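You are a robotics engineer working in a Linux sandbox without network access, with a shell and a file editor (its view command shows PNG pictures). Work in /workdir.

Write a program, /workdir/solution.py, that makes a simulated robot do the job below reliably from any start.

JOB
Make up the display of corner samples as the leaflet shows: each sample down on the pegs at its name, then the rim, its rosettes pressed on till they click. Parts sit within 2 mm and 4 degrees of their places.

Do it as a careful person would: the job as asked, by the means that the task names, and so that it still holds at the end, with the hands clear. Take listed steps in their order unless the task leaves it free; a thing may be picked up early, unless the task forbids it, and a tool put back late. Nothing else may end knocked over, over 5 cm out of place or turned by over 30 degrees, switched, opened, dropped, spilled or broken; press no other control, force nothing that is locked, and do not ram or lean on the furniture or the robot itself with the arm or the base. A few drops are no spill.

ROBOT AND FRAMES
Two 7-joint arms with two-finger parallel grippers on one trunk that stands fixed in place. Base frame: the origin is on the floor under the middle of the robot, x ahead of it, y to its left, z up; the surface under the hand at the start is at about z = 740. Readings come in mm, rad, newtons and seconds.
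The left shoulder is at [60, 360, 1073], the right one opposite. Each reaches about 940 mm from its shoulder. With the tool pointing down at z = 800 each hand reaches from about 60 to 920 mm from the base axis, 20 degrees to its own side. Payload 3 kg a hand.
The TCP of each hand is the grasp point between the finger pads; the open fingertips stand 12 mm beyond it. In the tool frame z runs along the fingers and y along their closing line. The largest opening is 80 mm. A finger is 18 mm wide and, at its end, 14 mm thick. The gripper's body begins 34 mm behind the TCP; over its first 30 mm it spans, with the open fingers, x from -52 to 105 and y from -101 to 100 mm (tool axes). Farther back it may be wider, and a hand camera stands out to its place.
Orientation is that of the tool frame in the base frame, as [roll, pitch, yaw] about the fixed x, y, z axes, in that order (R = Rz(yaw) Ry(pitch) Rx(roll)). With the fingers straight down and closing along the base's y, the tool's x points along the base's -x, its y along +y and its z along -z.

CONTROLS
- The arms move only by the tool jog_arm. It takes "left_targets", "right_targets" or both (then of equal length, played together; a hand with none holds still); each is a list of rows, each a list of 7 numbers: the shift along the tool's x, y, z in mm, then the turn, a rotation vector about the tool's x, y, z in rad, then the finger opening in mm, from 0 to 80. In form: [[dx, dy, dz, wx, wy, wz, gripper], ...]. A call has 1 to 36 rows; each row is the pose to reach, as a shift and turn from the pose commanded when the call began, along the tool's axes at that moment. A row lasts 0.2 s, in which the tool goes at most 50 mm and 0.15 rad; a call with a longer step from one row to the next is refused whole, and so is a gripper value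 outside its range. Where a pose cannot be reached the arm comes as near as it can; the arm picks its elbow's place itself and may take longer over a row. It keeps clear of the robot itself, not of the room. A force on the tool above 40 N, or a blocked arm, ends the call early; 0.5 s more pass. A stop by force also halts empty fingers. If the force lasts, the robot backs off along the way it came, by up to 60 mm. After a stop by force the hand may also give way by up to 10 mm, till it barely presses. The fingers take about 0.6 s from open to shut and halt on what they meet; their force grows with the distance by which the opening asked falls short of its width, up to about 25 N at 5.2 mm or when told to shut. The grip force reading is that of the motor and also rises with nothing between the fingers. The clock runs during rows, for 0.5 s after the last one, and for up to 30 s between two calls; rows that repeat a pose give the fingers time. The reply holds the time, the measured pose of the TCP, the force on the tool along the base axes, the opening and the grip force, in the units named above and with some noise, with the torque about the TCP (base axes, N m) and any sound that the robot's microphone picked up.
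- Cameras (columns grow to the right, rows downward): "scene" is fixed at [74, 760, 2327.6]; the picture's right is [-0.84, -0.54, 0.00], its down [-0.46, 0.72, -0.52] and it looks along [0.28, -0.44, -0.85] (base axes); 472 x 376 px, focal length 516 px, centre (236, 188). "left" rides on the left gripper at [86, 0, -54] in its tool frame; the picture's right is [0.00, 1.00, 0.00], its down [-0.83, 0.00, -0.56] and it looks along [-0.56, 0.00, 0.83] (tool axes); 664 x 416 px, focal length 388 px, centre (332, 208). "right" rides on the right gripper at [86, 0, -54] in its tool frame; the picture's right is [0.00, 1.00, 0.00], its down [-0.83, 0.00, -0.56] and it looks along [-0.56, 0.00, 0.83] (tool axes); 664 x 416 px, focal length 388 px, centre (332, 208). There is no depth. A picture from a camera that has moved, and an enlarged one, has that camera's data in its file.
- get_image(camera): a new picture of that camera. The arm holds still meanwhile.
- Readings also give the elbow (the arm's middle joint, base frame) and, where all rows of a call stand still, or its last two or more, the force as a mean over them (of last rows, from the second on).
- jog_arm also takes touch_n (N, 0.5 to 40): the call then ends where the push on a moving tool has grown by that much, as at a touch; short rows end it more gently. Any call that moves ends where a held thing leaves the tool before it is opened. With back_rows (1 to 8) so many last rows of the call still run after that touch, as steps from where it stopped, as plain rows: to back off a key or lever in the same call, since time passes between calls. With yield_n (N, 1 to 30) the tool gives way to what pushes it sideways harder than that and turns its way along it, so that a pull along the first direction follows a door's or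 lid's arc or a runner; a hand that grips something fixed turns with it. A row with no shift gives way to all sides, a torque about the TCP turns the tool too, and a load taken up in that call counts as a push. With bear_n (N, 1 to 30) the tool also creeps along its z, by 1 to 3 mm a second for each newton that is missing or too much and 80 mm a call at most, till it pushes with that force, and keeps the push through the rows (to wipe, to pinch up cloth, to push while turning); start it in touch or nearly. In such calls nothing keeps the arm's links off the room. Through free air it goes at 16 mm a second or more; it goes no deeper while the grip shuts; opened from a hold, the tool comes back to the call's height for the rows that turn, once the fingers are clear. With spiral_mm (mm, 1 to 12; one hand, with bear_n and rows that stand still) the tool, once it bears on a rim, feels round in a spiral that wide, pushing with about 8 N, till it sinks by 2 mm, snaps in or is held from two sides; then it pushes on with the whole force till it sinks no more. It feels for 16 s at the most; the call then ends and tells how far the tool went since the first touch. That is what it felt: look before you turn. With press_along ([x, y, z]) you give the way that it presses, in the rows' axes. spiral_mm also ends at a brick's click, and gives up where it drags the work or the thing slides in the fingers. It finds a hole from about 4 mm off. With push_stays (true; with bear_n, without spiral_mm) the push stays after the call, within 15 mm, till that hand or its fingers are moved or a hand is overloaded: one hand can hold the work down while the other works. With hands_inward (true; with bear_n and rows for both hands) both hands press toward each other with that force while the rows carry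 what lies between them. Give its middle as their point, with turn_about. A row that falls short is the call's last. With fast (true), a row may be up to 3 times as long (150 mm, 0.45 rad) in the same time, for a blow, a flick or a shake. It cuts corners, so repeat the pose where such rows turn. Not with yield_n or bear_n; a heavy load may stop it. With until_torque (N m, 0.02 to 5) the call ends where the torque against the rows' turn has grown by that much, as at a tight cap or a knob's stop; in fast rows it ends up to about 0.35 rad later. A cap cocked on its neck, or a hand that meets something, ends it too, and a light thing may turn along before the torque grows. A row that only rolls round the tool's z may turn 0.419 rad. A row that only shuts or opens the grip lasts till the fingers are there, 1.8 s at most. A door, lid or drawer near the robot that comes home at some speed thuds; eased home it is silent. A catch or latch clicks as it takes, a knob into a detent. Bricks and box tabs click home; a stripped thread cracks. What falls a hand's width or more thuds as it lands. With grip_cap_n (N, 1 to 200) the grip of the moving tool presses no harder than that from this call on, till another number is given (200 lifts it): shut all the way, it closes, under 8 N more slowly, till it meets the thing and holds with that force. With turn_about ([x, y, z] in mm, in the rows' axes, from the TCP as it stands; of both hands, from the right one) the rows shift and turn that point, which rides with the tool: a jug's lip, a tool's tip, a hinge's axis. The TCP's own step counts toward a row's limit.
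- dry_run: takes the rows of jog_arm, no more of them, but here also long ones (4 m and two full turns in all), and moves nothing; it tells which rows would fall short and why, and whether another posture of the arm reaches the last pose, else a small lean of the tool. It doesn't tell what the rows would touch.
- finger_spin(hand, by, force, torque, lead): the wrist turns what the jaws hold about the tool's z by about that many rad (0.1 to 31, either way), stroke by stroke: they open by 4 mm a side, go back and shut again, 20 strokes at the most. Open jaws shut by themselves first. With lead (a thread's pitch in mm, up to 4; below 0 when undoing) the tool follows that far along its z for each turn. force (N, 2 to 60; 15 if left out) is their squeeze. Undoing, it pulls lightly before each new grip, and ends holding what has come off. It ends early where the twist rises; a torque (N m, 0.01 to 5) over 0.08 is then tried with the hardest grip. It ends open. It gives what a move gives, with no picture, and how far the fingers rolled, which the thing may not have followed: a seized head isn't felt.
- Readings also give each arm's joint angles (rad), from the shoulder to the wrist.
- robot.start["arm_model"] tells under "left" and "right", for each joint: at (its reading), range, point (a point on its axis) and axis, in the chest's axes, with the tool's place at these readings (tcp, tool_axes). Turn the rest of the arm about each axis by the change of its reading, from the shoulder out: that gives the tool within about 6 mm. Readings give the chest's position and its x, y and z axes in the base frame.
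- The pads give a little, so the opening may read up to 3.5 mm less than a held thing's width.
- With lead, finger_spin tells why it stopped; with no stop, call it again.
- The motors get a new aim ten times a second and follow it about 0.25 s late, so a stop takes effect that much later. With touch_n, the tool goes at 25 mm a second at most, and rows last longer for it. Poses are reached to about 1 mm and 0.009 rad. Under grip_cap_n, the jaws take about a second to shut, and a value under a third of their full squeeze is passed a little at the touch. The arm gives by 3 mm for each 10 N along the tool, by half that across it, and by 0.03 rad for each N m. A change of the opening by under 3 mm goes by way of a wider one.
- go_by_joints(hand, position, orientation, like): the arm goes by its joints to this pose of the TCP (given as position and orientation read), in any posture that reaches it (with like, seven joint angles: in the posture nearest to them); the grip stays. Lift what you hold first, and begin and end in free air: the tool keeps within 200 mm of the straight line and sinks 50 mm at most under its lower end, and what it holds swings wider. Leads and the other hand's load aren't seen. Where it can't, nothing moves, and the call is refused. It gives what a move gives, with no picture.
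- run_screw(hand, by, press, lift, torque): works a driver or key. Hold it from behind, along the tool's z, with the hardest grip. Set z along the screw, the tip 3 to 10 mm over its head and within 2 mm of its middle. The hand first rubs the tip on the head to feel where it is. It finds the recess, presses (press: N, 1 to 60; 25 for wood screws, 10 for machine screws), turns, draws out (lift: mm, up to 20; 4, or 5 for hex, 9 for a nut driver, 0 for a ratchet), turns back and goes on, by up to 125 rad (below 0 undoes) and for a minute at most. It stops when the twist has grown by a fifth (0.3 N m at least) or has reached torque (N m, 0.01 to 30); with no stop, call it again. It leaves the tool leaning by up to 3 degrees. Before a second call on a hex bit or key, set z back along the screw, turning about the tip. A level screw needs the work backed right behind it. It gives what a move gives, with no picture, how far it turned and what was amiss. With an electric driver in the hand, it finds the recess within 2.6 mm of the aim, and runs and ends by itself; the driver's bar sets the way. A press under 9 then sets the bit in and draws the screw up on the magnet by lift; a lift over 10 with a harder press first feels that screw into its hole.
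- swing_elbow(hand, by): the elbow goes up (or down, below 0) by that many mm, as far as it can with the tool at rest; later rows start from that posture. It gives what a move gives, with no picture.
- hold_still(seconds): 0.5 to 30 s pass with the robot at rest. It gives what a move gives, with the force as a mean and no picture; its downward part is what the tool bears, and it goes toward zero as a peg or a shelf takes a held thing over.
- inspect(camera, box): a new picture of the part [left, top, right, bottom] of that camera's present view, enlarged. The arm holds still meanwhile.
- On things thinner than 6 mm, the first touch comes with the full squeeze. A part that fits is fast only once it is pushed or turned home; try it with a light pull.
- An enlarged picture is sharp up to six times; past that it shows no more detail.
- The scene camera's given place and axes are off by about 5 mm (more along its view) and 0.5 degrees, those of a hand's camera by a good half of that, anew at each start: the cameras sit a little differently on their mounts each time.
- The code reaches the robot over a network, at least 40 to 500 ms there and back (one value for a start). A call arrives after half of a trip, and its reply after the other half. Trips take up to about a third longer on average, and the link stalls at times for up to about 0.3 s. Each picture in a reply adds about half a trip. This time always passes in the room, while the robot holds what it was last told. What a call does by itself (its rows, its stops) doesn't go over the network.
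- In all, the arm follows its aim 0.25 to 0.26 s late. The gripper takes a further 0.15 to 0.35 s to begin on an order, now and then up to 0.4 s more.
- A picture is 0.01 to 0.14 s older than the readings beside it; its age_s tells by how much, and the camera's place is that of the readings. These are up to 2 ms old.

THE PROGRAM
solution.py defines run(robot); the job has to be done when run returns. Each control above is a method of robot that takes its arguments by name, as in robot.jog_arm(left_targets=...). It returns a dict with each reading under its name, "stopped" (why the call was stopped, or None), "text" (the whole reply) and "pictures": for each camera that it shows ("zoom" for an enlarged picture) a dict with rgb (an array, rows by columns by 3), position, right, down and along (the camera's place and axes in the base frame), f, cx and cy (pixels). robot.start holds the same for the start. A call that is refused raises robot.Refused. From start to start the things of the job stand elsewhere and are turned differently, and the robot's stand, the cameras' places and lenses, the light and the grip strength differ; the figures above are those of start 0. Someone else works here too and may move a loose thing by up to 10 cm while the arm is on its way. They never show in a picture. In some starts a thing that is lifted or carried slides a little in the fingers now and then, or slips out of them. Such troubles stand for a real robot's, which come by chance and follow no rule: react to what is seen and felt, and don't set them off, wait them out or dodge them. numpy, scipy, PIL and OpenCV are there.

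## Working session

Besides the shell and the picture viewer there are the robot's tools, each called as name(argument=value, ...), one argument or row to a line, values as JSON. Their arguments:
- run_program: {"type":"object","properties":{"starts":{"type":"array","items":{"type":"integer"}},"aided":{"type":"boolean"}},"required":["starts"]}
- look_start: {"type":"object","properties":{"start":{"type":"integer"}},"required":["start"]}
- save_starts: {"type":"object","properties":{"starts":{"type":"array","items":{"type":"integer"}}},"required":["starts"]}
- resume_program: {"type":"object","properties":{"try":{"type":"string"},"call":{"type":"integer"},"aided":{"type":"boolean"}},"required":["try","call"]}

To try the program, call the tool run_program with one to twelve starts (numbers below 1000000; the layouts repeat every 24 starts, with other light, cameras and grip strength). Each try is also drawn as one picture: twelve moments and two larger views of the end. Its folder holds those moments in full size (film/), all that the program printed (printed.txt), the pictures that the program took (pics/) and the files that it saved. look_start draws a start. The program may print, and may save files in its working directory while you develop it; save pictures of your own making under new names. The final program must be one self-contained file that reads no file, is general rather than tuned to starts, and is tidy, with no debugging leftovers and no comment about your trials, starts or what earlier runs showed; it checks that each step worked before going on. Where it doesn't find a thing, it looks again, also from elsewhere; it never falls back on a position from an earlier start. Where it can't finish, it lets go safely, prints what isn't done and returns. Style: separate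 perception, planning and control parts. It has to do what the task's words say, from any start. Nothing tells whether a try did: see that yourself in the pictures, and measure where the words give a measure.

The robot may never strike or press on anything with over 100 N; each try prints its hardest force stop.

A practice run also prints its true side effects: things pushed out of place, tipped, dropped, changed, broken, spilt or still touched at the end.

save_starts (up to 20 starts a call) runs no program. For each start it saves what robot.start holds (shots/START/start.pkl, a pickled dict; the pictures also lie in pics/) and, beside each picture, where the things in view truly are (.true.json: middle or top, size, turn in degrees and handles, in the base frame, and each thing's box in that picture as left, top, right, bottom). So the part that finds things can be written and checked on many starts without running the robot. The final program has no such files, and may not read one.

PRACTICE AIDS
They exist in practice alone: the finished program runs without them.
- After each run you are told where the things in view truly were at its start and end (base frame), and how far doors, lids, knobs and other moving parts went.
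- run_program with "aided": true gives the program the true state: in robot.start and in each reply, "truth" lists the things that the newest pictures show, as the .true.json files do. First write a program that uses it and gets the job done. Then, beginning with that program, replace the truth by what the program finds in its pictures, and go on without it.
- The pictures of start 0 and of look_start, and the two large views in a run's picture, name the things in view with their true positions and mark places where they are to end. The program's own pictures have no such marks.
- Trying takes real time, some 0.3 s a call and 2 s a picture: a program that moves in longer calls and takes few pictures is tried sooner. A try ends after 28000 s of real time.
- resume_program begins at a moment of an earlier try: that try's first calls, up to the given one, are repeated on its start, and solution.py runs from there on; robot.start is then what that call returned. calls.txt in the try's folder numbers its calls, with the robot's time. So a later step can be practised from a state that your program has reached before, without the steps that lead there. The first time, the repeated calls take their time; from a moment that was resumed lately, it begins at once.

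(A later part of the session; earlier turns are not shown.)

```bash
cd /workdir; cat src/00_head.py src/10_kit.py src/20_fit.py
```

```text
"""Makes up the display of corner samples: samples on their pegs, then the rim, then the rosettes.

The file has five parts: geometry, the kit's shapes, perception, planning and control.
Lengths are in mm and angles in rad. A pose is a 4 x 4 matrix.
"""
from dataclasses import dataclass, field
from functools import cache
from itertools import accumulate

import cv2
import numpy as np
from scipy.ndimage import binary_fill_holes, distance_transform_edt
from scipy.optimize import least_squares, linear_sum_assignment
from scipy.spatial import ConvexHull
from scipy.spatial.distance import cdist
from scipy.spatial.transform import Rotation

# ======================================================================================
# Geometry
# ======================================================================================

DEG = np.pi / 180
UP = np.array([0.0, 0.0, 1.0])


def unit(v):
    v = np.asarray(v, float)
    return v / np.maximum(np.linalg.norm(v, axis=-1, keepdims=True), 1e-12)


def pose(position=(0, 0, 0), turn=(0, 0, 0)):
    """The pose with that position and rotation vector."""
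    m = np.eye(4)
    m[:3, :3] = cv2.Rodrigues(np.asarray(turn, float))[0]
    m[:3, 3] = position
    return m


def flat_pose(x, y, z, yaw):
    return pose((x, y, z), (0, 0, yaw))


def raised(where, height):
    return pose(height * UP) @ where


def inverse(m):
    out = np.eye(4)
    out[:3, :3] = m[:3, :3].T
    out[:3, 3] = -m[:3, :3].T @ m[:3, 3]
    return out


def apply(m, points):
    return np.asarray(points, float) @ m[:3, :3].T + m[:3, 3]


def turn_of(m):
    return Rotation.from_matrix(m[:3, :3]).as_rotvec()


def yaw_of(m):
    return np.arctan2(m[1, 0], m[0, 0])


def tilt_of(m):
    return np.arccos(np.clip(m[2, 2], -1, 1))


def nearest_angle(angle, to):
    return to + (angle - to + np.pi) % (2 * np.pi) - np.pi


def box(x, y, z):
    """The six numbers (middle, half sizes) of the box with these spans."""
    spans = np.sort(np.array([x, y, z], float))
    return np.r_[spans.mean(1), np.diff(spans)[:, 0] / 2]


CORNER_SIGNS = np.array([[i, j, k] for i in (-1, 1) for j in (-1, 1) for k in (-1, 1)], float)


def box_corners(b, margin=0.0):
    return b[:3] + CORNER_SIGNS * (b[3:] + margin)


def surface_points(boxes, spacing):
    points = []
    for b in boxes:
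        axes = [np.linspace(-1, 1, int(2 * half / spacing) + 2) for half in b[3:]]
        cube = np.stack(np.meshgrid(*axes), -1).reshape(-1, 3)
        points.append(b[:3] + b[3:] * cube[np.abs(cube).max(1) == 1])
    return np.vstack(points)


def hull_planes(points):
    """Outward planes (n, d) of the convex hull: n . p + d < 0 inside."""
    planes = ConvexHull(points).equations
    return planes[np.unique(planes.round(4), axis=0, return_index=True)[1]]


def moved_planes(m, planes):
    normals = planes[:, :3] @ m[:3, :3].T
    return np.c_[normals, planes[:, 3] - normals @ m[:3, 3]]


# ======================================================================================
# The kit: what the leaflet asks for, and the shapes of the parts
# ======================================================================================

# Names on the board from left to right, far row first. The leaflet's steps 2 to 5 fill it in
# this order, three samples a step.
ROWS = (("gold", "black", "red", "white", "green", "walnut"),
        ("blue", "silver", "orange", "plum", "pine", "pink"))

LEG, LEG_WIDTH, LEG_BEVEL = 85.0, 18.0, 0.2
# Cross sections of the mouldings as (distance from the outer edge, height).
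PROFILES = {
    "flat": [(0, 16.4), (1.1, 17.6), (16.9, 17.6), (18, 16.4)],
    "step": [(0, 19.1), (0.9, 20), (7.2, 20), (8.1, 17.2), (12.6, 17.2), (13.5, 13.9), (18, 13.7)],
    "cove": [(0, 19.2), (1.1, 20.3), (3.8, 20.3), (5.4, 17.6), (9.9, 14.9), (14.3, 13.8),
             (16.1, 15), (18, 13.5)],
    "round": [(0, 13.3), (1.4, 16.6), (4.5, 18.9), (9, 20), (13.5, 18.9), (16.6, 16.6), (18, 13.3)],
}
SAMPLE_PROFILE = {"gold": "cove", "silver": "cove", "white": "step", "blue": "step", "pink": "step",
                  "red": "round", "walnut": "round", "plum": "round",
                  "black": "flat", "green": "flat", "orange": "flat", "pine": "flat"}

# Their colours against the board's felt: brightness, red against green, blue against green.
COLOURS = {"gold": (-0.25, 0.26, -0.9), "black": (-0.88, 0.05, -0.04), "red": (-0.4, 0.95, -0.08),
           "white": (0.35, 0.02, -0.04), "green": (-0.43, -0.48, -0.4), "walnut": (-0.47, 0.22, -0.13),
           "blue": (-0.35, -0.27, 0.48), "silver": (0.17, -0.01, -0.01), "orange": (-0.25, 0.56, -0.76),
           "plum": (-0.29, 0.41, 0.47), "pine": (0.12, 0.17, -0.36), "pink": (0.25, 0.36, 0.1),
           "short": (-0.2, 0.26, -0.39), "long": (-0.2, 0.26, -0.39), "rosette": (-0.6, 0.18, -0.75)}
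KIT = [*ROWS[0], *ROWS[1], *["short"] * 2, *["long"] * 2, *["rosette"] * 4]

RAIL_WIDTH, RAIL_HEIGHT, RAIL_BEVEL = 22.0, 14.0, 0.17
RAIL_LENGTH = {"short": 304.0, "long": 364.0}
RAIL_HOLE = 3.7
ROSETTE_PROFILE = [(10.5, 0), (10.5, 9.3), (8, 9.7), (6.9, 12.6)]   # (radius, height)

# The board's frame is in the middle of its top, x toward the far row, y toward the tips.
BOARD_THICKNESS = 14.5
ROW_X, FIRST_TIP_Y, SLOT_PITCH = 65.46, 148.8, 45.456
PEG_AT, PEG_HEIGHT = 60.0, 7.0
POST_X, POST_Y, POST_HEIGHT = 141.0, 171.0, 21.0
TRAY_HEIGHT = 11.0
LEAFLET_WIDTH, LEAFLET_HEIGHT, LEAFLET_LEAN = 420.0, 297.0, 30 * DEG


class Shape:
    """A body in its own frame: points on its edges, convex hulls that hide, boxes that collide."""

    def __init__(self, spacing, boxes=(), middle=(0, 0, 0)):
        self.spacing = spacing
        self.boxes = np.array(boxes, float).reshape(-1, 6)
        self.middle = np.array(middle, float)
        self.hulls = []
        self.skin = np.zeros((0, 3))        # points on top, where its colour is read
        self.edge_rows = []

    def add_edge(self, a, b, normal_1, normal_2, printed=False):
        a, b = np.asarray(a, float), np.asarray(b, float)
        length = np.linalg.norm(b - a)
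        count = max(1, round(length / self.spacing))
        sharp = printed or np.dot(normal_1, normal_2) < np.cos(40 * DEG)
        for k in range(count):
            self.edge_rows.append([*(a + (b - a) * (k + 0.5) / count), *((b - a) / length),
                                   *normal_1, *normal_2, length / count, sharp])

    def add_print(self, corners, closed=True):
        """Lines drawn on a face that looks up."""
        ends = list(corners[1:]) + ([corners[0]] if closed else [])
        for a, b in zip(corners, ends):
            self.add_edge(a, b, UP, UP, printed=True)

    def add_loft(self, rings):
        """The solid through these rings, which run anticlockwise seen from the last one."""
        rings = np.asarray(rings, float)
        after = np.roll(rings, -1, axis=1)
        sides = unit(np.cross(after[1:] - rings[:-1], rings[1:] - after[:-1]))
        caps = unit(np.cross(rings, after).sum(1))
        faces = np.concatenate([np.broadcast_to(-caps[0], sides[:1].shape), sides,
                                np.broadcast_to(caps[-1], sides[:1].shape)])
        for i, ring in enumerate(rings):
            for j, point in enumerate(ring):
                self.add_edge(point, after[i, j], faces[i, j], faces[i + 1, j])
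                if i + 1 < len(rings):
                    self.add_edge(point, rings[i + 1, j], sides[i, j], sides[i, j - 1])

    def done(self):
        table = np.array(self.edge_rows)
        self.points, self.tangents = table[:, 0:3], table[:, 3:6]
        self.normals = table[:, 6:12].reshape(-1, 2, 3)
        self.lengths, self.sharp = table[:, 12], table[:, 13] > 0
        self.weights = self.lengths.copy()
        return self


def circle(x, y, z, radius, count=24):
    angles = np.arange(count) * 2 * np.pi / count
    return np.c_[x + radius * np.cos(angles), y + radius * np.sin(angles), np.full(count, z)]


def sample_shape(top):
    """Origin under the outer corner; the legs run along x and y."""
    height = max(z for _, z in top)
    shape = Shape(3.0, [box((0, LEG), (0, LEG_WIDTH), (0, height)),
                        box((0, LEG_WIDTH), (0, LEG), (0, height))], (28, 28, 9))
    top = [(np.interp(w, (0, LEG_WIDTH), (LEG_BEVEL, LEG_WIDTH - LEG_BEVEL)), z) for w, z in top]
    section = [(LEG_BEVEL, 0), (LEG_WIDTH - LEG_BEVEL, 0)] + top[::-1]
    shape.add_loft([[(w, LEG, z) for w, z in section], [(w, w, z) for w, z in section],
                    [(LEG, w, z) for w, z in section]])
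    for (w0, z0), (w1, z1) in zip(top, top[1:]):
        slab = np.array([(along, w, z) for w, high in ((w0 - 0.3, z0), (w1 + 0.3, z1))
                         for z in (0, high) for along in (w, LEG)])
        slab[:, :2] = np.clip(slab[:, :2], LEG_BEVEL, [LEG, LEG_WIDTH - LEG_BEVEL])
        shape.hulls += [hull_planes(slab), hull_planes(slab[:, [1, 0, 2]])]
    skin = np.array([(along, w, np.interp(w, *zip(*top)))
                     for along in np.arange(16, 81, 4) for w in (3.5, 6, 9, 12, 14.5)])
    shape.skin = np.vstack([skin, skin[:, [1, 0, 2]]])
    return shape.done()


def rail_shape(kind):
    """Origin under the middle, x along the rail. Short rails have the lower half of each lap."""
    end, half = RAIL_LENGTH[kind] / 2 - RAIL_BEVEL, RAIL_WIDTH / 2 - RAIL_BEVEL
    neck, lap = end - RAIL_WIDTH - RAIL_BEVEL, RAIL_HEIGHT / 2
    cuts = np.linspace(-end, end, 7)
    shape = Shape(4.0, [box(x, (-half, half), (0, RAIL_HEIGHT)) for x in zip(cuts, cuts[1:])],
                  (0, 0, lap))
    side = [(-end, 0), (end, 0), (end, lap), (neck, lap), (neck, RAIL_HEIGHT),
            (-neck, RAIL_HEIGHT), (-neck, lap), (-end, lap)]
    tongue = (0, lap)
    if kind == "long":
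        side = [(x, RAIL_HEIGHT - z) for x, z in side[::-1]]
        tongue = (lap, RAIL_HEIGHT)
    shape.add_loft([[(x, y, z) for x, z in side] for y in (half, -half)])
    for sign in (-1, 1):
        shape.add_print(circle(sign * (end - half), 0, tongue[1], RAIL_HOLE, 12))
        if kind == "long":
            shape.add_print([(sign * neck, y, RAIL_HEIGHT) for y in (-half, half)], closed=False)
    shape.hulls = [hull_planes(box_corners(box(x, (-half, half), z)))
                   for x, z in (((-neck, neck), (0, RAIL_HEIGHT)), ((-end, end), tongue))]
    shape.skin = np.array([(x, y, RAIL_HEIGHT) for x in np.arange(5 - neck, neck, 10)
                           for y in (-6, 0, 6)])
    shape.done()
    shape.weights[abs(shape.points[:, 0]) > neck - 1] *= 3      # only its ends tell a rail from a plank
    return shape


def rosette_shape():
    """Origin under the middle."""
    radius, height = ROSETTE_PROFILE[0][0], ROSETTE_PROFILE[-1][1]
    shape = Shape(2.5, [box((-radius, radius), (-radius, radius), (0, height))], (0, 0, 6))
    shape.add_loft([circle(0, 0, z, r) for r, z in ROSETTE_PROFILE])
    shape.hulls = [hull_planes(np.vstack([circle(0, 0, z, r, 12) for r, z in rings]))
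                   for rings in (ROSETTE_PROFILE[:2], ROSETTE_PROFILE[2:])]
    shape.skin = np.vstack([circle(0, 0, height, 2, 4), circle(0, 0, height, 5, 10),
                            circle(0, 0, 9.6, 9, 12)])
    return shape.done()


def slot_pose(row, column):
    """Where a sample belongs, in the board's frame."""
    return flat_pose(ROW_X * (1 - 2 * row), FIRST_TIP_Y - column * SLOT_PITCH, 0, 225 * DEG)


SLOTS = {name: slot_pose(i, j) for i, row in enumerate(ROWS) for j, name in enumerate(row)}
POSTS = [(x, y) for x in (POST_X, -POST_X) for y in (POST_Y, -POST_Y)]


def board_shape():
    """Its edges are the printed outlines, less the stretches that labels and pegs cover."""
    pins = [(x, y, POST_HEIGHT) for x, y in POSTS]
    pins += [apply(slot, peg) for slot in SLOTS.values()
             for peg in ((PEG_AT, 9, PEG_HEIGHT), (9, PEG_AT, PEG_HEIGHT))]
    slab = box((-POST_X - 11, POST_X + 11), (-POST_Y - 11, POST_Y + 11), (-BOARD_THICKNESS, 0))
    shape = Shape(4.0, [slab] + [box((x - 3, x + 3), (y - 3, y + 3), (0, z)) for x, y, z in pins])
    w = LEG_WIDTH
    lines = [((0, 2), (0, 83)), ((w, 22), (w, 52)), ((w, 70), (w, 83)), ((2, LEG), (16, LEG)),
             ((2, 0), (9, 0)), ((68, 0), (83, 0)), ((70, w), (83, w)), ((LEG, 2), (LEG, 16))]
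    for slot in SLOTS.values():
        for line in lines:
            shape.add_print(apply(slot, np.c_[np.array(line), [0, 0]]), closed=False)
    return shape.done()


def leaflet_shape():
    """Its lower edges. The origin is where its plane meets the table, x away from the reader."""
    shape = Shape(8.0)
    slope = np.array([np.sin(LEAFLET_LEAN), 0, np.cos(LEAFLET_LEAN)])
    shape.add_print([rise * slope + (0, side * LEAFLET_WIDTH / 2, 0)
                     for side, rise in ((1, 120), (1, 4.5), (-1, 4.5), (-1, 120))], closed=False)
    return shape.done()


SAMPLE_SHAPES = {name: sample_shape(top) for name, top in PROFILES.items()}
SHAPES = {**{name: SAMPLE_SHAPES[profile] for name, profile in SAMPLE_PROFILE.items()},
          "short": rail_shape("short"), "long": rail_shape("long"), "rosette": rosette_shape()}
BOARD, LEAFLET = board_shape(), leaflet_shape()


def kind_of(name):
    return "sample" if name in SLOTS else name


def holes_of(name):
    """Where such a part takes its pegs or posts."""
    if name in RAIL_LENGTH:
        return [(sign * (RAIL_LENGTH[name] - RAIL_WIDTH) / 2, 0, 0) for sign in (1, -1)]
    return [(0, 0, 0)] if name == "rosette" else [(PEG_AT, 9, 0), (9, PEG_AT, 0)]


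def press_points(name):
    """Where to press such a part down."""
    if name in RAIL_LENGTH:
        return [(sign * (RAIL_LENGTH[name] / 2 - 42), 0, RAIL_HEIGHT) for sign in (1, -1)]
    top = 2 * SHAPES[name].boxes[0, 5]
    return [(0, 0, top)] if name == "rosette" else [(45, 9, top), (9, 45, top)]


def seats_of(name):
    """The poses in the board's frame at which such a part may end."""
    if name in SLOTS:
        return [SLOTS[name]]
    if name == "short":
        return [flat_pose(0, y, 0, 0) for y in (POST_Y, -POST_Y)]
    if name == "long":
        return [flat_pose(x, 0, 0, np.pi / 2) for x in (POST_X, -POST_X)]
    return [flat_pose(x, y, RAIL_HEIGHT, 0) for x, y in POSTS]


@cache
def likenesses(name):
    """The turns about its own z that leave such a part as it was."""
    count = {"sample": 1, "short": 2, "long": 2, "rosette": 36}[kind_of(name)]
    return np.array([flat_pose(0, 0, 0, 2 * np.pi * k / count) for k in range(count)])


def finger_boxes(gap):
    """Pads first, then the two shanks, in the tool's frame."""
    g = gap / 2
    return np.array([box((-9, 9), (s * g, s * (g + 14.5)), (-7.5, 11.5)) for s in (1, -1)]
                    + [box((-10.5, 10.5), (s * (g + 5), s * (g + 27)), (-35, -7.5)) for s in (1, -1)])


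# ======================================================================================
# Perception: pictures and the fit of a shape's edges to them
# ======================================================================================

# Log colour to (brightness, red against green, blue against green).
OPPONENT = np.array([[1 / 3, 1 / 3, 1 / 3], [1, -1, 0], [0, -1, 1]], np.float32)


def warmth(values):
    return values[..., 1] - values[..., 2]


def stated_camera(picture):
    """The camera's pose as the picture gives it: x right, y down, z along the view."""
    u, _, v = np.linalg.svd(np.stack([picture[k] for k in ("right", "down", "along")], 1))
    m = np.eye(4)
    m[:3, :3], m[:3, 3] = u @ v, picture["position"]
    return m


@dataclass
class Camera:
    """What is known of one hand's camera."""
    mount: np.ndarray                                                # stated pose on the tool
    shift: np.ndarray = field(default_factory=lambda: np.zeros(3))   # error of its stated place
    error: np.ndarray = field(default_factory=lambda: np.eye(4))     # true pose in the stated one
    white: np.ndarray = field(default_factory=lambda: np.full(3, 120.0))   # how it shows the felt


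class View:
    """One picture from a hand's camera."""

    def __init__(self, picture, camera, gap):
        self.rgb = np.asarray(picture["rgb"], np.float32)
        self.camera, self.gap = camera, gap
        self.stated = stated_camera(picture)
        self.f = picture["f"]
        self.centre = np.array([picture["cx"], picture["cy"]], float)
        self.size = np.array(self.rgb.shape[1::-1], float)
        self.blurred = {}
        self.update()

    def update(self):
        """Takes over the camera's present calibration."""
        stated = pose(-self.camera.shift) @ self.stated
        self.pose = stated @ self.camera.error
        self.tool = stated @ inverse(self.camera.mount)
        self.eye = self.pose[:3, 3]
        self.fingers = [moved_planes(self.tool, hull_planes(box_corners(b, 1)))
                        for b in finger_boxes(self.gap)]

    def project(self, points):
        local = (points - self.eye) @ self.pose[:3, :3]
        return self.centre + self.f * local[..., :2] / np.maximum(local[..., 2:], 1.0)

    def in_frame(self, pixels, margin=2):
        return ((pixels > margin) & (pixels < self.size - margin)).all(-1)

    def rays(self, pixels):
        local = np.concatenate([(pixels - self.centre) / self.f, np.ones_like(pixels[..., :1])], -1)
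        return local @ self.pose[:3, :3].T

    def on_level(self, pixels, z):
        rays = self.rays(np.asarray(pixels, float))
        return self.eye + rays * ((z - self.eye[2]) / np.minimum(rays[..., 2:], -1e-3))

    def hidden(self, points, hulls=()):
        """Which points lie behind the fingers or these hulls."""
        hidden = np.zeros(len(points), bool)
        for planes in [*self.fingers, *hulls]:
            near = points @ planes[:, :3].T + planes[:, 3] + 0.15
            far = planes[:, :3] @ self.eye + planes[:, 3] + 0.15
            with np.errstate(divide="ignore", invalid="ignore"):
                cut = near / (near - far)
            enter = np.where(near > 0, np.where(far > 0, np.inf, cut), 0).max(1)
            leave = np.where((near <= 0) & (far > 0), cut, 1).min(1)
            hidden |= enter < leave
        return hidden

    def sees(self, points, hulls=()):
        seen = self.in_frame(self.project(points))
        seen[seen] = ~self.hidden(points[seen], hulls)
        return seen

    def features(self, blur):
        """Brightness and two colour differences on a log scale, zero on the board's felt."""
        key = (round(blur, 1), tuple(self.camera.white))
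        if key not in self.blurred:
            rgb = cv2.GaussianBlur(self.rgb, (0, 0), key[0]) * (120 / self.camera.white).astype("f")
            self.blurred[key] = np.log((rgb + 12) / 132) @ OPPONENT.T
        return self.blurred[key]

    def read(self, pixels, blur=0.7):
        """The features at these pixels."""
        grid = (pixels.reshape(len(pixels), -1, 2) - 0.5).astype(np.float32)
        values = cv2.remap(self.features(blur), grid, None, cv2.INTER_LINEAR,
                           borderMode=cv2.BORDER_REPLICATE)
        return values.reshape(*pixels.shape[:-1], 3)


def world_hulls(shape, where):
    return [moved_planes(where, planes) for planes in shape.hulls]


class EdgeScan:
    """A shape's visible edges in one view, and the picture's edges found across each of them."""

    STEPS = 20

    def __init__(self, view, shape, where, hulls, reach):
        """reach: how far to search to either side, in mm at the shape."""
        points = apply(where, shape.points)
        normals = shape.normals @ where[:3, :3].T
        facing = np.einsum("nij,nj->ni", normals, unit(view.eye - points))
        outline = facing.prod(1) < 0
        keep = outline | (shape.sharp & (facing > 0).all(1))
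        lifted = points + 0.1 * normals.sum(1)
        keep[keep] = view.sees(lifted[keep], [*hulls, *world_hulls(shape, where)])
        self.view, self.count = view, keep.sum()
        self.local, self.points, self.outline = shape.points[keep], points[keep], outline[keep]
        if not self.count:
            return
        self.pixels = view.project(self.points)
        along = view.project(self.points + 0.5 * shape.tangents[keep] @ where[:3, :3].T) - self.pixels
        self.scale = view.f / ((self.points - view.eye) @ view.pose[:3, 2])
        foreshortening = np.minimum(2 * np.linalg.norm(along, axis=1) / self.scale, 1)
        self.weight = shape.weights[keep] * foreshortening * np.where(self.outline, 1, 0.5)
        along = unit(along)
        self.across = along[:, ::-1] * [-1, 1]
        self.step = max(0.5, reach * np.median(self.scale) / self.STEPS)
        self.offsets = np.arange(-self.STEPS, self.STEPS + 1) * self.step
        spread = np.clip(0.3 * shape.lengths[keep] * foreshortening * self.scale, 0.3, 5)
        self.find_peaks(along * spread[:, None])

    def find_peaks(self, aside):
        span = np.arange(-self.STEPS - 3, self.STEPS + 4) * self.step
        line = self.pixels[:, None] + self.across[:, None] * span[None, :, None]
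        blur = max(0.7, round(self.step * 1.6) / 2)
        values = sum(self.view.read(line + k * aside[:, None], blur) for k in (-1, 0, 1)) / 3
        change = np.linalg.norm((values[:, 4:] - values[:, :-4]) * [1, 1.3, 1.3], axis=2)
        before, middle, after = change[:, :-2], change[:, 1:-1], change[:, 2:]
        peak = (middle > before) & (middle >= after) & self.view.in_frame(line[:, 3:-3], 1)
        bend = np.minimum(before - 2 * middle + after, -1e-6)
        self.places = self.offsets + self.step * np.clip(0.5 * (before - after) / bend, -0.5, 0.5)
        self.strength = peak * middle ** 2 / (middle ** 2 + 0.07 ** 2)
        self.contrast = middle

    def shift_rate(self):
        """Pixels across each edge for each mm that its point moves along the base's axes."""
        axes = self.view.pose[:3, :3]
        slope = ((self.pixels - self.view.centre) / self.view.f * self.across).sum(1)
        return self.scale[:, None] * (self.across @ axes[:, :2].T - slope[:, None] * axes[:, 2])

    def jacobian(self, frame):
        """The same for a shift and a turn in that frame."""
        rate = self.shift_rate() @ frame[:3, :3]
        return np.c_[rate, np.cross(apply(inverse(frame), self.points), rate)]

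    def match(self, shifts, width):
        """For each edge, moved by shifts, the best peak near it: its place and its worth."""
        worth = self.strength * np.exp(-0.5 * ((self.places - shifts[:, None]) / width) ** 2)
        best = (worth * self.contrast ** 0.3).argmax(1)
        rows = np.arange(self.count)
        return self.places[rows, best], worth[rows, best]

    def worth_table(self, width):
        kernel = np.exp(-0.5 * ((self.offsets[:, None] - self.offsets) / width) ** 2).astype("f")
        return (self.strength[:, :, None].astype("f") * kernel).max(1)


@dataclass
class Fit:
    pose: np.ndarray
    quality: float = 0.0      # share of the visible edges that the pictures confirm
    seen: float = 0.0         # length of the visible edges
    doubt: np.ndarray = field(default_factory=lambda: np.full(6, np.inf))


def scan_views(shape, where, views, hulls, reach):
    scans = [EdgeScan(view, shape, where, hulls, reach) for view in views]
    return [scan for scan in scans if scan.count >= 4]


def search_step(scans, frame, spread, rng):
    """The best of many trial moves, drawn ever closer round the best so far."""
    tables = [(s.jacobian(frame) / s.step, s.worth_table(1.6 * s.step), s.weight) for s in scans]
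    best, width = np.zeros((1, 6)), spread
    for count in (1500, 500, 300):
        trials = best[rng.integers(len(best), size=count)] + rng.uniform(-1, 1, (count, 6)) * width
        trials = np.vstack([best, trials])
        score = 0
        for rate, table, weight in tables:
            index = np.rint(trials @ rate.T + EdgeScan.STEPS).astype(int)
            inside = (index >= 0) & (index < table.shape[1])
            score = score + (table[np.arange(len(table)), index * inside] * inside) @ weight
        score = score * (1 - 0.01 * ((trials / spread) ** 2).sum(1))
        best, width = trials[np.argsort(-score)[:8]], width / 3
    return best[0]


def solve_step(scans, frame, drift, prior, width):
    """Reweighted least squares on the nearest peaks. width: their tolerance in mm."""
    rates = [s.jacobian(frame) for s in scans]
    move = np.zeros(6)
    for _ in range(6):
        normal, right = np.diag(prior ** -2.0), -drift * prior ** -2.0
        for scan, rate in zip(scans, rates):
            tolerance = max(0.8, width * np.median(scan.scale))
            places, worth = scan.match(rate @ move, tolerance)
            weight = worth * scan.weight / 10 / (0.3 ** 2 + (0.15 * scan.scale) ** 2)
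            normal += rate.T @ (rate * weight[:, None])
            right += rate.T @ (places * weight)
        move = np.linalg.solve(normal, right)
    return move, np.sqrt(np.diag(np.linalg.inv(normal)))


def edge_quality(scans):
    """The share of the edges that the pictures confirm, and their length."""
    total = sum(s.weight.sum() for s in scans)
    confirmed = sum(s.match(np.zeros(s.count), max(0.8, 0.4 * np.median(s.scale)))[1] @ s.weight
                    for s in scans)
    return confirmed / max(total, 1e-6), total


def fit_shape(shape, guess, views, spread, hulls=(), frame=None):
    """The pose near the guess at which the shape's edges lie on those of the pictures.

    spread: how far off the guess may be, as three shifts and three turns in frame
    (by default the base's axes at the shape's middle).
    """
    spread = np.maximum(np.asarray(spread, float), 1e-4)
    if frame is None:
        frame = pose(apply(guess, shape.middle))
    lever = np.abs(apply(inverse(frame) @ guess, shape.points)).max(0)
    sweep = spread[3:] * np.hypot(lever[[1, 0, 0]], lever[[2, 2, 1]])
    reach = max(spread[:3].max(), sweep.max())
    rng = np.random.default_rng(0)
    drift, where, doubt = np.zeros(6), guess, None
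    stages = [(1.0, None)] * int(reach > 1) + [(2.5 / reach, None)] * int(reach > 6)
    for share, width in stages + [(0, 0.7), (0, 0.4), (0, 0.3)]:
        scans = scan_views(shape, where, views, hulls, max(2.0, 1.5 * reach * share))
        if not scans:
            return Fit(guess)
        if width is None:
            drift = drift + search_step(scans, frame, spread * share, rng)
        else:
            move, doubt = solve_step(scans, frame, drift, spread / 2, width)
            drift = drift + move
        where = frame @ pose(drift[:3], drift[3:]) @ inverse(frame) @ guess
    return Fit(where, *edge_quality(scan_views(shape, where, views, hulls, 2.0)), doubt)


def skin_colour(shape, where, views, hulls=()):
    """The median features of a shape's top, or None if it is out of sight."""
    points = apply(where, shape.skin + 0.3 * UP)
    values = [view.read(view.project(points[seen])[:, None])[:, 0] for view in views
              for seen in [view.sees(points, hulls)] if seen.sum() > 5]
    return np.median(np.vstack(values), axis=0) if values else None
```

```bash
cd /workdir; cat src/25_board.py src/30_find.py
```

```text
# ======================================================================================
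# Perception: the board, and the cameras' calibration on it
# ======================================================================================

class Grid:
    """A level raster: rows run along the base's x, columns along its y."""

    def __init__(self, low, high, cell):
        self.low, self.cell = np.asarray(low, float), cell
        self.shape = tuple(np.maximum(np.ceil((high - self.low) / cell), 1).astype(int))

    def points(self, z):
        index = np.stack(np.indices(self.shape), -1)
        return np.dstack([self.low + index * self.cell, np.full(self.shape, z)])

    def index(self, points):
        return (np.asarray(points)[..., :2] - self.low) / self.cell

    def fill(self, image, corners, value):
        outline = cv2.convexHull(np.rint(self.index(corners)[:, ::-1] * 16).astype(np.int32))
        cv2.fillConvexPoly(image, outline, value, shift=4)


def grid_under(view, z, cell):
    """The raster that covers what a view shows of the level z, as far as it shows it well."""
    corners = view.on_level(view.size * [[0, 0], [0, 1], [1, 0], [1, 1]], z)[:, :2]
    reach = 1.5 * (view.eye[2] - z)
    corners = np.clip(corners, view.eye[:2] - reach, view.eye[:2] + reach)
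    return Grid(corners.min(0), corners.max(0), cell)


def top_view(view, grid, z, covers=()):
    """The view's features laid out on the level z, and where no finger or cover hides it."""
    points = grid.points(z)
    pixels = view.project(points)
    clear = np.ones(view.rgb.shape[:2], np.uint8)
    fingers = [apply(view.tool, box_corners(b, 1.5)) for b in finger_boxes(view.gap)]
    for corners in [*fingers, *covers]:
        cv2.fillConvexPoly(clear, cv2.convexHull(view.project(corners).astype(np.int32)), 0)
    valid = cv2.remap(clear, (pixels - 0.5).astype(np.float32), None, cv2.INTER_NEAREST) > 0
    valid &= (points - view.eye) @ view.pose[:3, 2] > 1
    blur = max(0.7, round(0.8 * grid.cell * view.f / (view.eye[2] - z)) / 2)
    return view.read(pixels, blur), valid


def board_pattern(yaw, cell):
    """A small picture of the empty board turned by yaw: brightness, and wood against felt."""
    grid = Grid((-240, -240), (241, 241), cell)
    light, wood = np.zeros(grid.shape, np.float32), np.zeros(grid.shape, np.float32)

    def paint(image, where, b, value):
        grid.fill(image, apply(flat_pose(0, 0, 0, yaw) @ where, box_corners(b)), value)

    paint(wood, np.eye(4), BOARD.boxes[0], 1)
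    paint(wood, np.eye(4), BOARD.boxes[0] - [0, 0, 0, 21, 21, 0], -0.3)
    for slot in SLOTS.values():
        for leg in SHAPES["black"].boxes:
            paint(light, slot, leg, -1)
        paint(light, slot, box((13, 63), (2, 16), (0, 1)), 2)
    return [cv2.GaussianBlur(image - image.mean() * (image != 0) / (image != 0).mean(), (0, 0), 1)
            for image in (light, wood)]


def find_board(views, z):
    """The fit of the board, looked for near the level z."""
    best = (-np.inf,)
    for view in views:
        grid = grid_under(view, z, 4.0)
        values, valid = top_view(view, grid, z)
        light = np.clip(values[..., 0] - cv2.medianBlur(values[..., 0], 5), -0.2, 0.2)
        warm = np.clip(warmth(values) - np.median(warmth(values)[valid]), -0.3, 0.3)
        for yaw in np.arange(-180, 180, 3) * DEG:
            score = sum(cv2.filter2D(image * valid * share, -1, pattern, borderType=cv2.BORDER_CONSTANT)
                        for image, share, pattern in zip((light, warm), (1, 0.2), board_pattern(yaw, 4.0)))
            peak = np.unravel_index(score.argmax(), score.shape)
            if score[peak] > best[0]:
                best = (score[peak], view, flat_pose(*grid.points(z)[peak], yaw))
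    return fit_shape(BOARD, best[2], [best[1]], [7, 7, 12, 0.01, 0.01, 0.04])


def felt_colour(view, board):
    """The camera's red, green and blue on the strip of felt between the two rows."""
    points = apply(board, [(0, y, 0) for y in np.arange(-150, 150, 3.0)])
    pixels = view.project(points[view.sees(points)]).astype(int)
    return view.rgb[pixels[:, 1], pixels[:, 0]]


def calibrate(views, board):
    """Sets each camera's error so that all its views show one level board. Gives the board."""
    cameras = list({id(view.camera): view.camera for view in views}.values())
    sightings = []
    for view in views:
        own = fit_shape(BOARD, board, [view], [8, 8, 8, 0.02, 0.02, 0.03])
        if own.quality > 0.5 and own.seen > 500:
            scan = EdgeScan(view, BOARD, own.pose, (), 2.0)
            places, worth = scan.match(np.zeros(scan.count), max(0.8, 0.4 * np.median(scan.scale)))
            sightings.append((view, scan, scan.pixels + scan.across * places[:, None], worth))

    def unpack(x):
        errors = {id(c): pose(*e.reshape(2, 3)) for c, e in zip(cameras, x[4:].reshape(-1, 6))}
        return flat_pose(*board[:3, 3] + x[:3], yaw_of(board) + x[3]), errors

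    def residuals(x):
        where, errors = unpack(x)
        out = [0.3 * (x[4:].reshape(-1, 6) / [3, 3, 3, 0.006, 0.006, 0.006]).ravel()]
        for view, scan, pixels, worth in sightings:
            eye = pose(-view.camera.shift) @ view.stated @ errors[id(view.camera)]
            local = apply(inverse(eye) @ where, scan.local)
            miss = view.centre + view.f * local[:, :2] / local[:, 2:] - pixels
            out.append((miss * scan.across).sum(1) * worth)
        return np.concatenate(out)

    start = np.zeros(4 + 6 * len(cameras))
    rough = least_squares(residuals, start, x_scale="jac").x
    result = least_squares(residuals, rough, loss="soft_l1", f_scale=0.3, x_scale="jac")
    where, errors = unpack(result.x)
    for camera in cameras:
        camera.error = errors[id(camera)]
    for view in views:
        view.update()
    for camera in cameras:
        felt = [felt_colour(view, where) for view in views if view.camera is camera]
        camera.white = np.median(np.vstack(felt), axis=0)
    return where


def camera_from(pairs):
    """A camera's stated mount, from pairs of the tool's pose and the camera's stated pose."""
    tools, cameras = (np.array(poses) for poses in zip(*pairs))
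    terms = np.vstack([np.c_[tool[:3, :3], np.eye(3)] for tool in tools] + [0.05 * np.eye(6)[3:]])
    solution = np.linalg.lstsq(terms, np.r_[(cameras - tools)[:, :3, 3].ravel(), 0, 0, 0])[0]
    turns = Rotation.from_matrix([(inverse(t) @ c)[:3, :3] for t, c in pairs])
    return Camera(pose(solution[:3], turns.mean().as_rotvec()), solution[3:])


# ======================================================================================
# Perception: finding the loose parts
# ======================================================================================

CELL = 2.0
ALONG_X, ALONG_Y, HOLE, WOOD = range(4)
# Outlines seen from above, as strokes (what is seen, from, to, offset, weight) about the origin.
OUTLINES = {
    "sample": [stroke for d in (ALONG_X, ALONG_Y) for stroke in (
        (d, 4, 82, 0, 1), (d, 22, 82, 18, 1), (d, 2, 16, 85, 0.7))],
    **{kind: [(WOOD, 8 - n / 2, n / 2 - 8, 0, 1)] + [stroke for s in (1, -1) for stroke in (
        (ALONG_X, 8 - n / 2, n / 2 - 8, s * 11, 1), (ALONG_Y, -8, 8, s * n / 2, 0.3),
        (HOLE, s * (n / 2 - 11), s * (n / 2 - 11), 0, 0.8))] for kind, n in RAIL_LENGTH.items()},
}
UNSEEN = 0.35
LEAN_DOUBT = 0.1       # what a leaning fit gains from its freedom alone
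LEAST_QUALITY, MOST_MISS, MOST_COST = 0.42, 5.0, -3.0     # for a sighting to count


def soften(values, half):
    return values ** 2 / (values ** 2 + half ** 2)


def spot_map(channel, inner, outer):
    """By how much the disc round each cell exceeds nearly all of a ring round it."""
    disc = cv2.GaussianBlur(channel, (0, 0), inner / CELL)
    smooth = cv2.GaussianBlur(channel, (0, 0), 0.6)
    ring = [np.roll(smooth, np.rint(p[:2]).astype(int), (0, 1)) for p in circle(0, 0, 0, outer / CELL, 12)]
    return np.maximum(disc - np.sort(ring, axis=0)[-2], 0)


def edge_maps(values):
    """How plainly each cell lies on or beside an edge along x, and one along y."""
    slopes = [cv2.Sobel(values, -1, 1 - axis, axis, ksize=1) for axis in (0, 1)]
    maps = []
    for axis in (0, 1):
        across, along = (np.sqrt(cv2.transform(cv2.blur(slope, (1, 5) if axis == 0 else (5, 1)) ** 2,
                                               np.ones((1, 3))))
                         for slope in (slopes[axis], slopes[1 - axis]))
        strength = soften(np.maximum(across - 2 * along, 0), 0.1)
        maps.append(cv2.dilate(strength, np.ones((1, 3) if axis == 0 else (3, 1))))
    return maps


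def outline_score(sums, strokes, quarter, pad):
    """The mean over the strokes, turned by so many quarter turns, for the origin at each cell."""
    rows, columns = np.array(sums[0][0].shape) - 2 * pad
    turn = np.linalg.matrix_power([[0, -1], [1, 0]], quarter)
    score = 0
    for kind, start, end, offset, weight in strokes:
        ends = np.array([(start, offset), (end, offset)])[:, ::-1 if kind == ALONG_Y else 1] @ turn.T
        low, high = np.sort(np.rint(ends / CELL).astype(int), axis=0) + pad
        axis = (quarter + (kind == ALONG_Y)) % 2
        table = sums[axis if kind < HOLE else kind][axis]
        low[axis] -= 1
        total = [table[i:i + rows, j:j + columns] for i, j in (low, high)]
        score = score + (total[1] - total[0]) * (weight / (high[axis] - low[axis]))
    return score / sum(stroke[4] for stroke in strokes)


def peaks(score, least, apart):
    tops = (score > least) & (score >= cv2.dilate(score, np.ones((apart, apart))))
    return np.argwhere(tops)


def outline_hints(view, kinds, z):
    """Places on the level z where the view shows such outlines: (score, kind, pose)."""
    if not kinds:
        return []
    grid = grid_under(view, z, CELL)
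    values, valid = top_view(view, grid, z)
    holes = cv2.dilate(soften(spot_map(-values[..., 0], 1.2, 7), 0.15), np.ones((5, 5)))
    marks = np.array([holes, np.clip(4 * warmth(values) - 1, 0, 1), valid], np.float32)
    size, pad = int(np.hypot(*grid.shape)), int(RAIL_LENGTH["long"] / 2 / CELL) + 3
    hints = []
    for angle in np.arange(0, 90, 2 if set(kinds) & set(RAIL_LENGTH) else 5) * DEG:
        turn = pose(turn=angle * UP)[:2, :2]
        origin = np.array(grid.shape) / 2 - turn @ [size / 2, size / 2]
        warp = np.c_[turn[::-1, ::-1], origin[::-1]]
        turned, holes, wood, known = (
            cv2.warpAffine(image, warp, (size, size), flags=cv2.WARP_INVERSE_MAP | cv2.INTER_LINEAR)
            for image in (values, *marks))
        known = cv2.erode(known, np.ones((5, 5))) > 0.99
        maps = [np.where(known, m, np.float32(UNSEEN)) for m in (*edge_maps(turned), holes, wood)]
        sums = [[np.pad(m, pad, constant_values=UNSEEN).cumsum(axis) for axis in (0, 1)] for m in maps]
        for kind in kinds:
            for quarter in range(4 if kind == "sample" else 2):
                score = outline_score(sums, OUTLINES[kind], quarter, pad).astype(np.float32)
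                for cell in peaks(score, 0.6, 7):
                    x, y = grid.low + (turn @ cell + origin) * CELL
                    hints.append((score[tuple(cell)], kind,
                                  flat_pose(x, y, z, angle + quarter * np.pi / 2)))
    return hints


def rosette_hints(view, z):
    """Places on the level z where the view shows a small patch as yellow as brass."""
    grid = grid_under(view, z, CELL)
    values, valid = top_view(view, grid, z)
    yellow = np.where(valid, -values[..., 2], np.median(-values[..., 2][valid]))
    score = soften(spot_map(yellow, 5, 17), 0.12) * valid
    return [(score[tuple(cell)], "rosette", flat_pose(*grid.low + cell * CELL, z, 0))
            for cell in peaks(score, 0.35, 7)]


def covered_share(shape, where, other_shape, other_where):
    """How much of one shape lies within the other's outline, seen from above."""
    local = apply(inverse(other_where) @ where, shape.skin)[:, None, :2]
    inside = np.abs(local - other_shape.boxes[:, :2]) < other_shape.boxes[:, 3:5]
    return inside.all(2).any(1).mean()


def best_views(shape, where, views):
    """The few views that show the shape largest and most fully."""
    points = apply(where, shape.skin)
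    middle = points.mean(0)
    shares = [view.sees(points).mean() for view in views]
    worth = [share * view.f * (view.eye - middle)[2] / np.sum((view.eye - middle) ** 2)
             for view, share in zip(views, shares)]
    return [views[k] for k in np.argsort(worth)[::-1][:4] if shares[k] > 0.3]


def resting_fit(name, guesses, views, hulls, slack, lies_evenly):
    """The fit of a part that lies flat as in one of the guesses or, failing that, leans.

    lies_evenly tells of a flat pose whether there is nothing about for the part to lean on.
    """
    shape = SHAPES[name]
    lever = np.abs(shape.points - shape.middle).max(0)
    turn = 0 if name == "rosette" else min(slack / lever[0], 0.15)
    fits = [fit_shape(shape, guess, views, [slack, slack, 0, 0, 0, turn], hulls) for guess in guesses]
    flat = max(fits, key=lambda fit: fit.quality)
    if flat.quality > (LEAST_QUALITY if name == "rosette" or lies_evenly(flat.pose) else 0.8):
        return flat
    roll, pitch = min(6 / lever[1], 0.25), min(8 / lever[0], 0.25)
    starts = [flat.pose]
    if name in RAIL_LENGTH:
        starts += [raised(flat.pose, 4) @ pose(shape.middle, (angle, 0, 0)) @ pose(-shape.middle)
                   for angle in (-0.45, 0.45)]
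    leaning = max((fit_shape(shape, start, views, [4, 4, 5, roll, pitch, turn / 2], hulls,
                             frame=start @ pose(shape.middle)) for start in starts),
                  key=lambda fit: fit.quality)
    underside = apply(leaning.pose, shape.skin * [1, 1, 0])[:, 2]
    lowest = min(guess[2, 3] for guess in guesses if tilt_of(guess) < 0.01)
    off_level = np.ptp(underside) > 3 or underside.min() > flat.pose[2, 3] + 4
    propped = underside.max() > lowest + 4.5
    if off_level and propped and leaning.quality > flat.quality + LEAN_DOUBT:
        leaning.quality -= LEAN_DOUBT
        return leaning
    return flat


def colour_miss(name, colour):
    """How unlike the part's own colour this one is; glare and shade count for little."""
    own = np.array(COLOURS[name])
    vivid = np.clip(colour[1:] @ own[1:] / (own[1:] @ own[1:] + 0.01), 0.7, 1.3)
    return np.linalg.norm([(colour[0] - own[0]) / 0.3, (vivid - 1) / 0.4,
                           *(colour[1:] - vivid * own[1:]) / 0.1])
```

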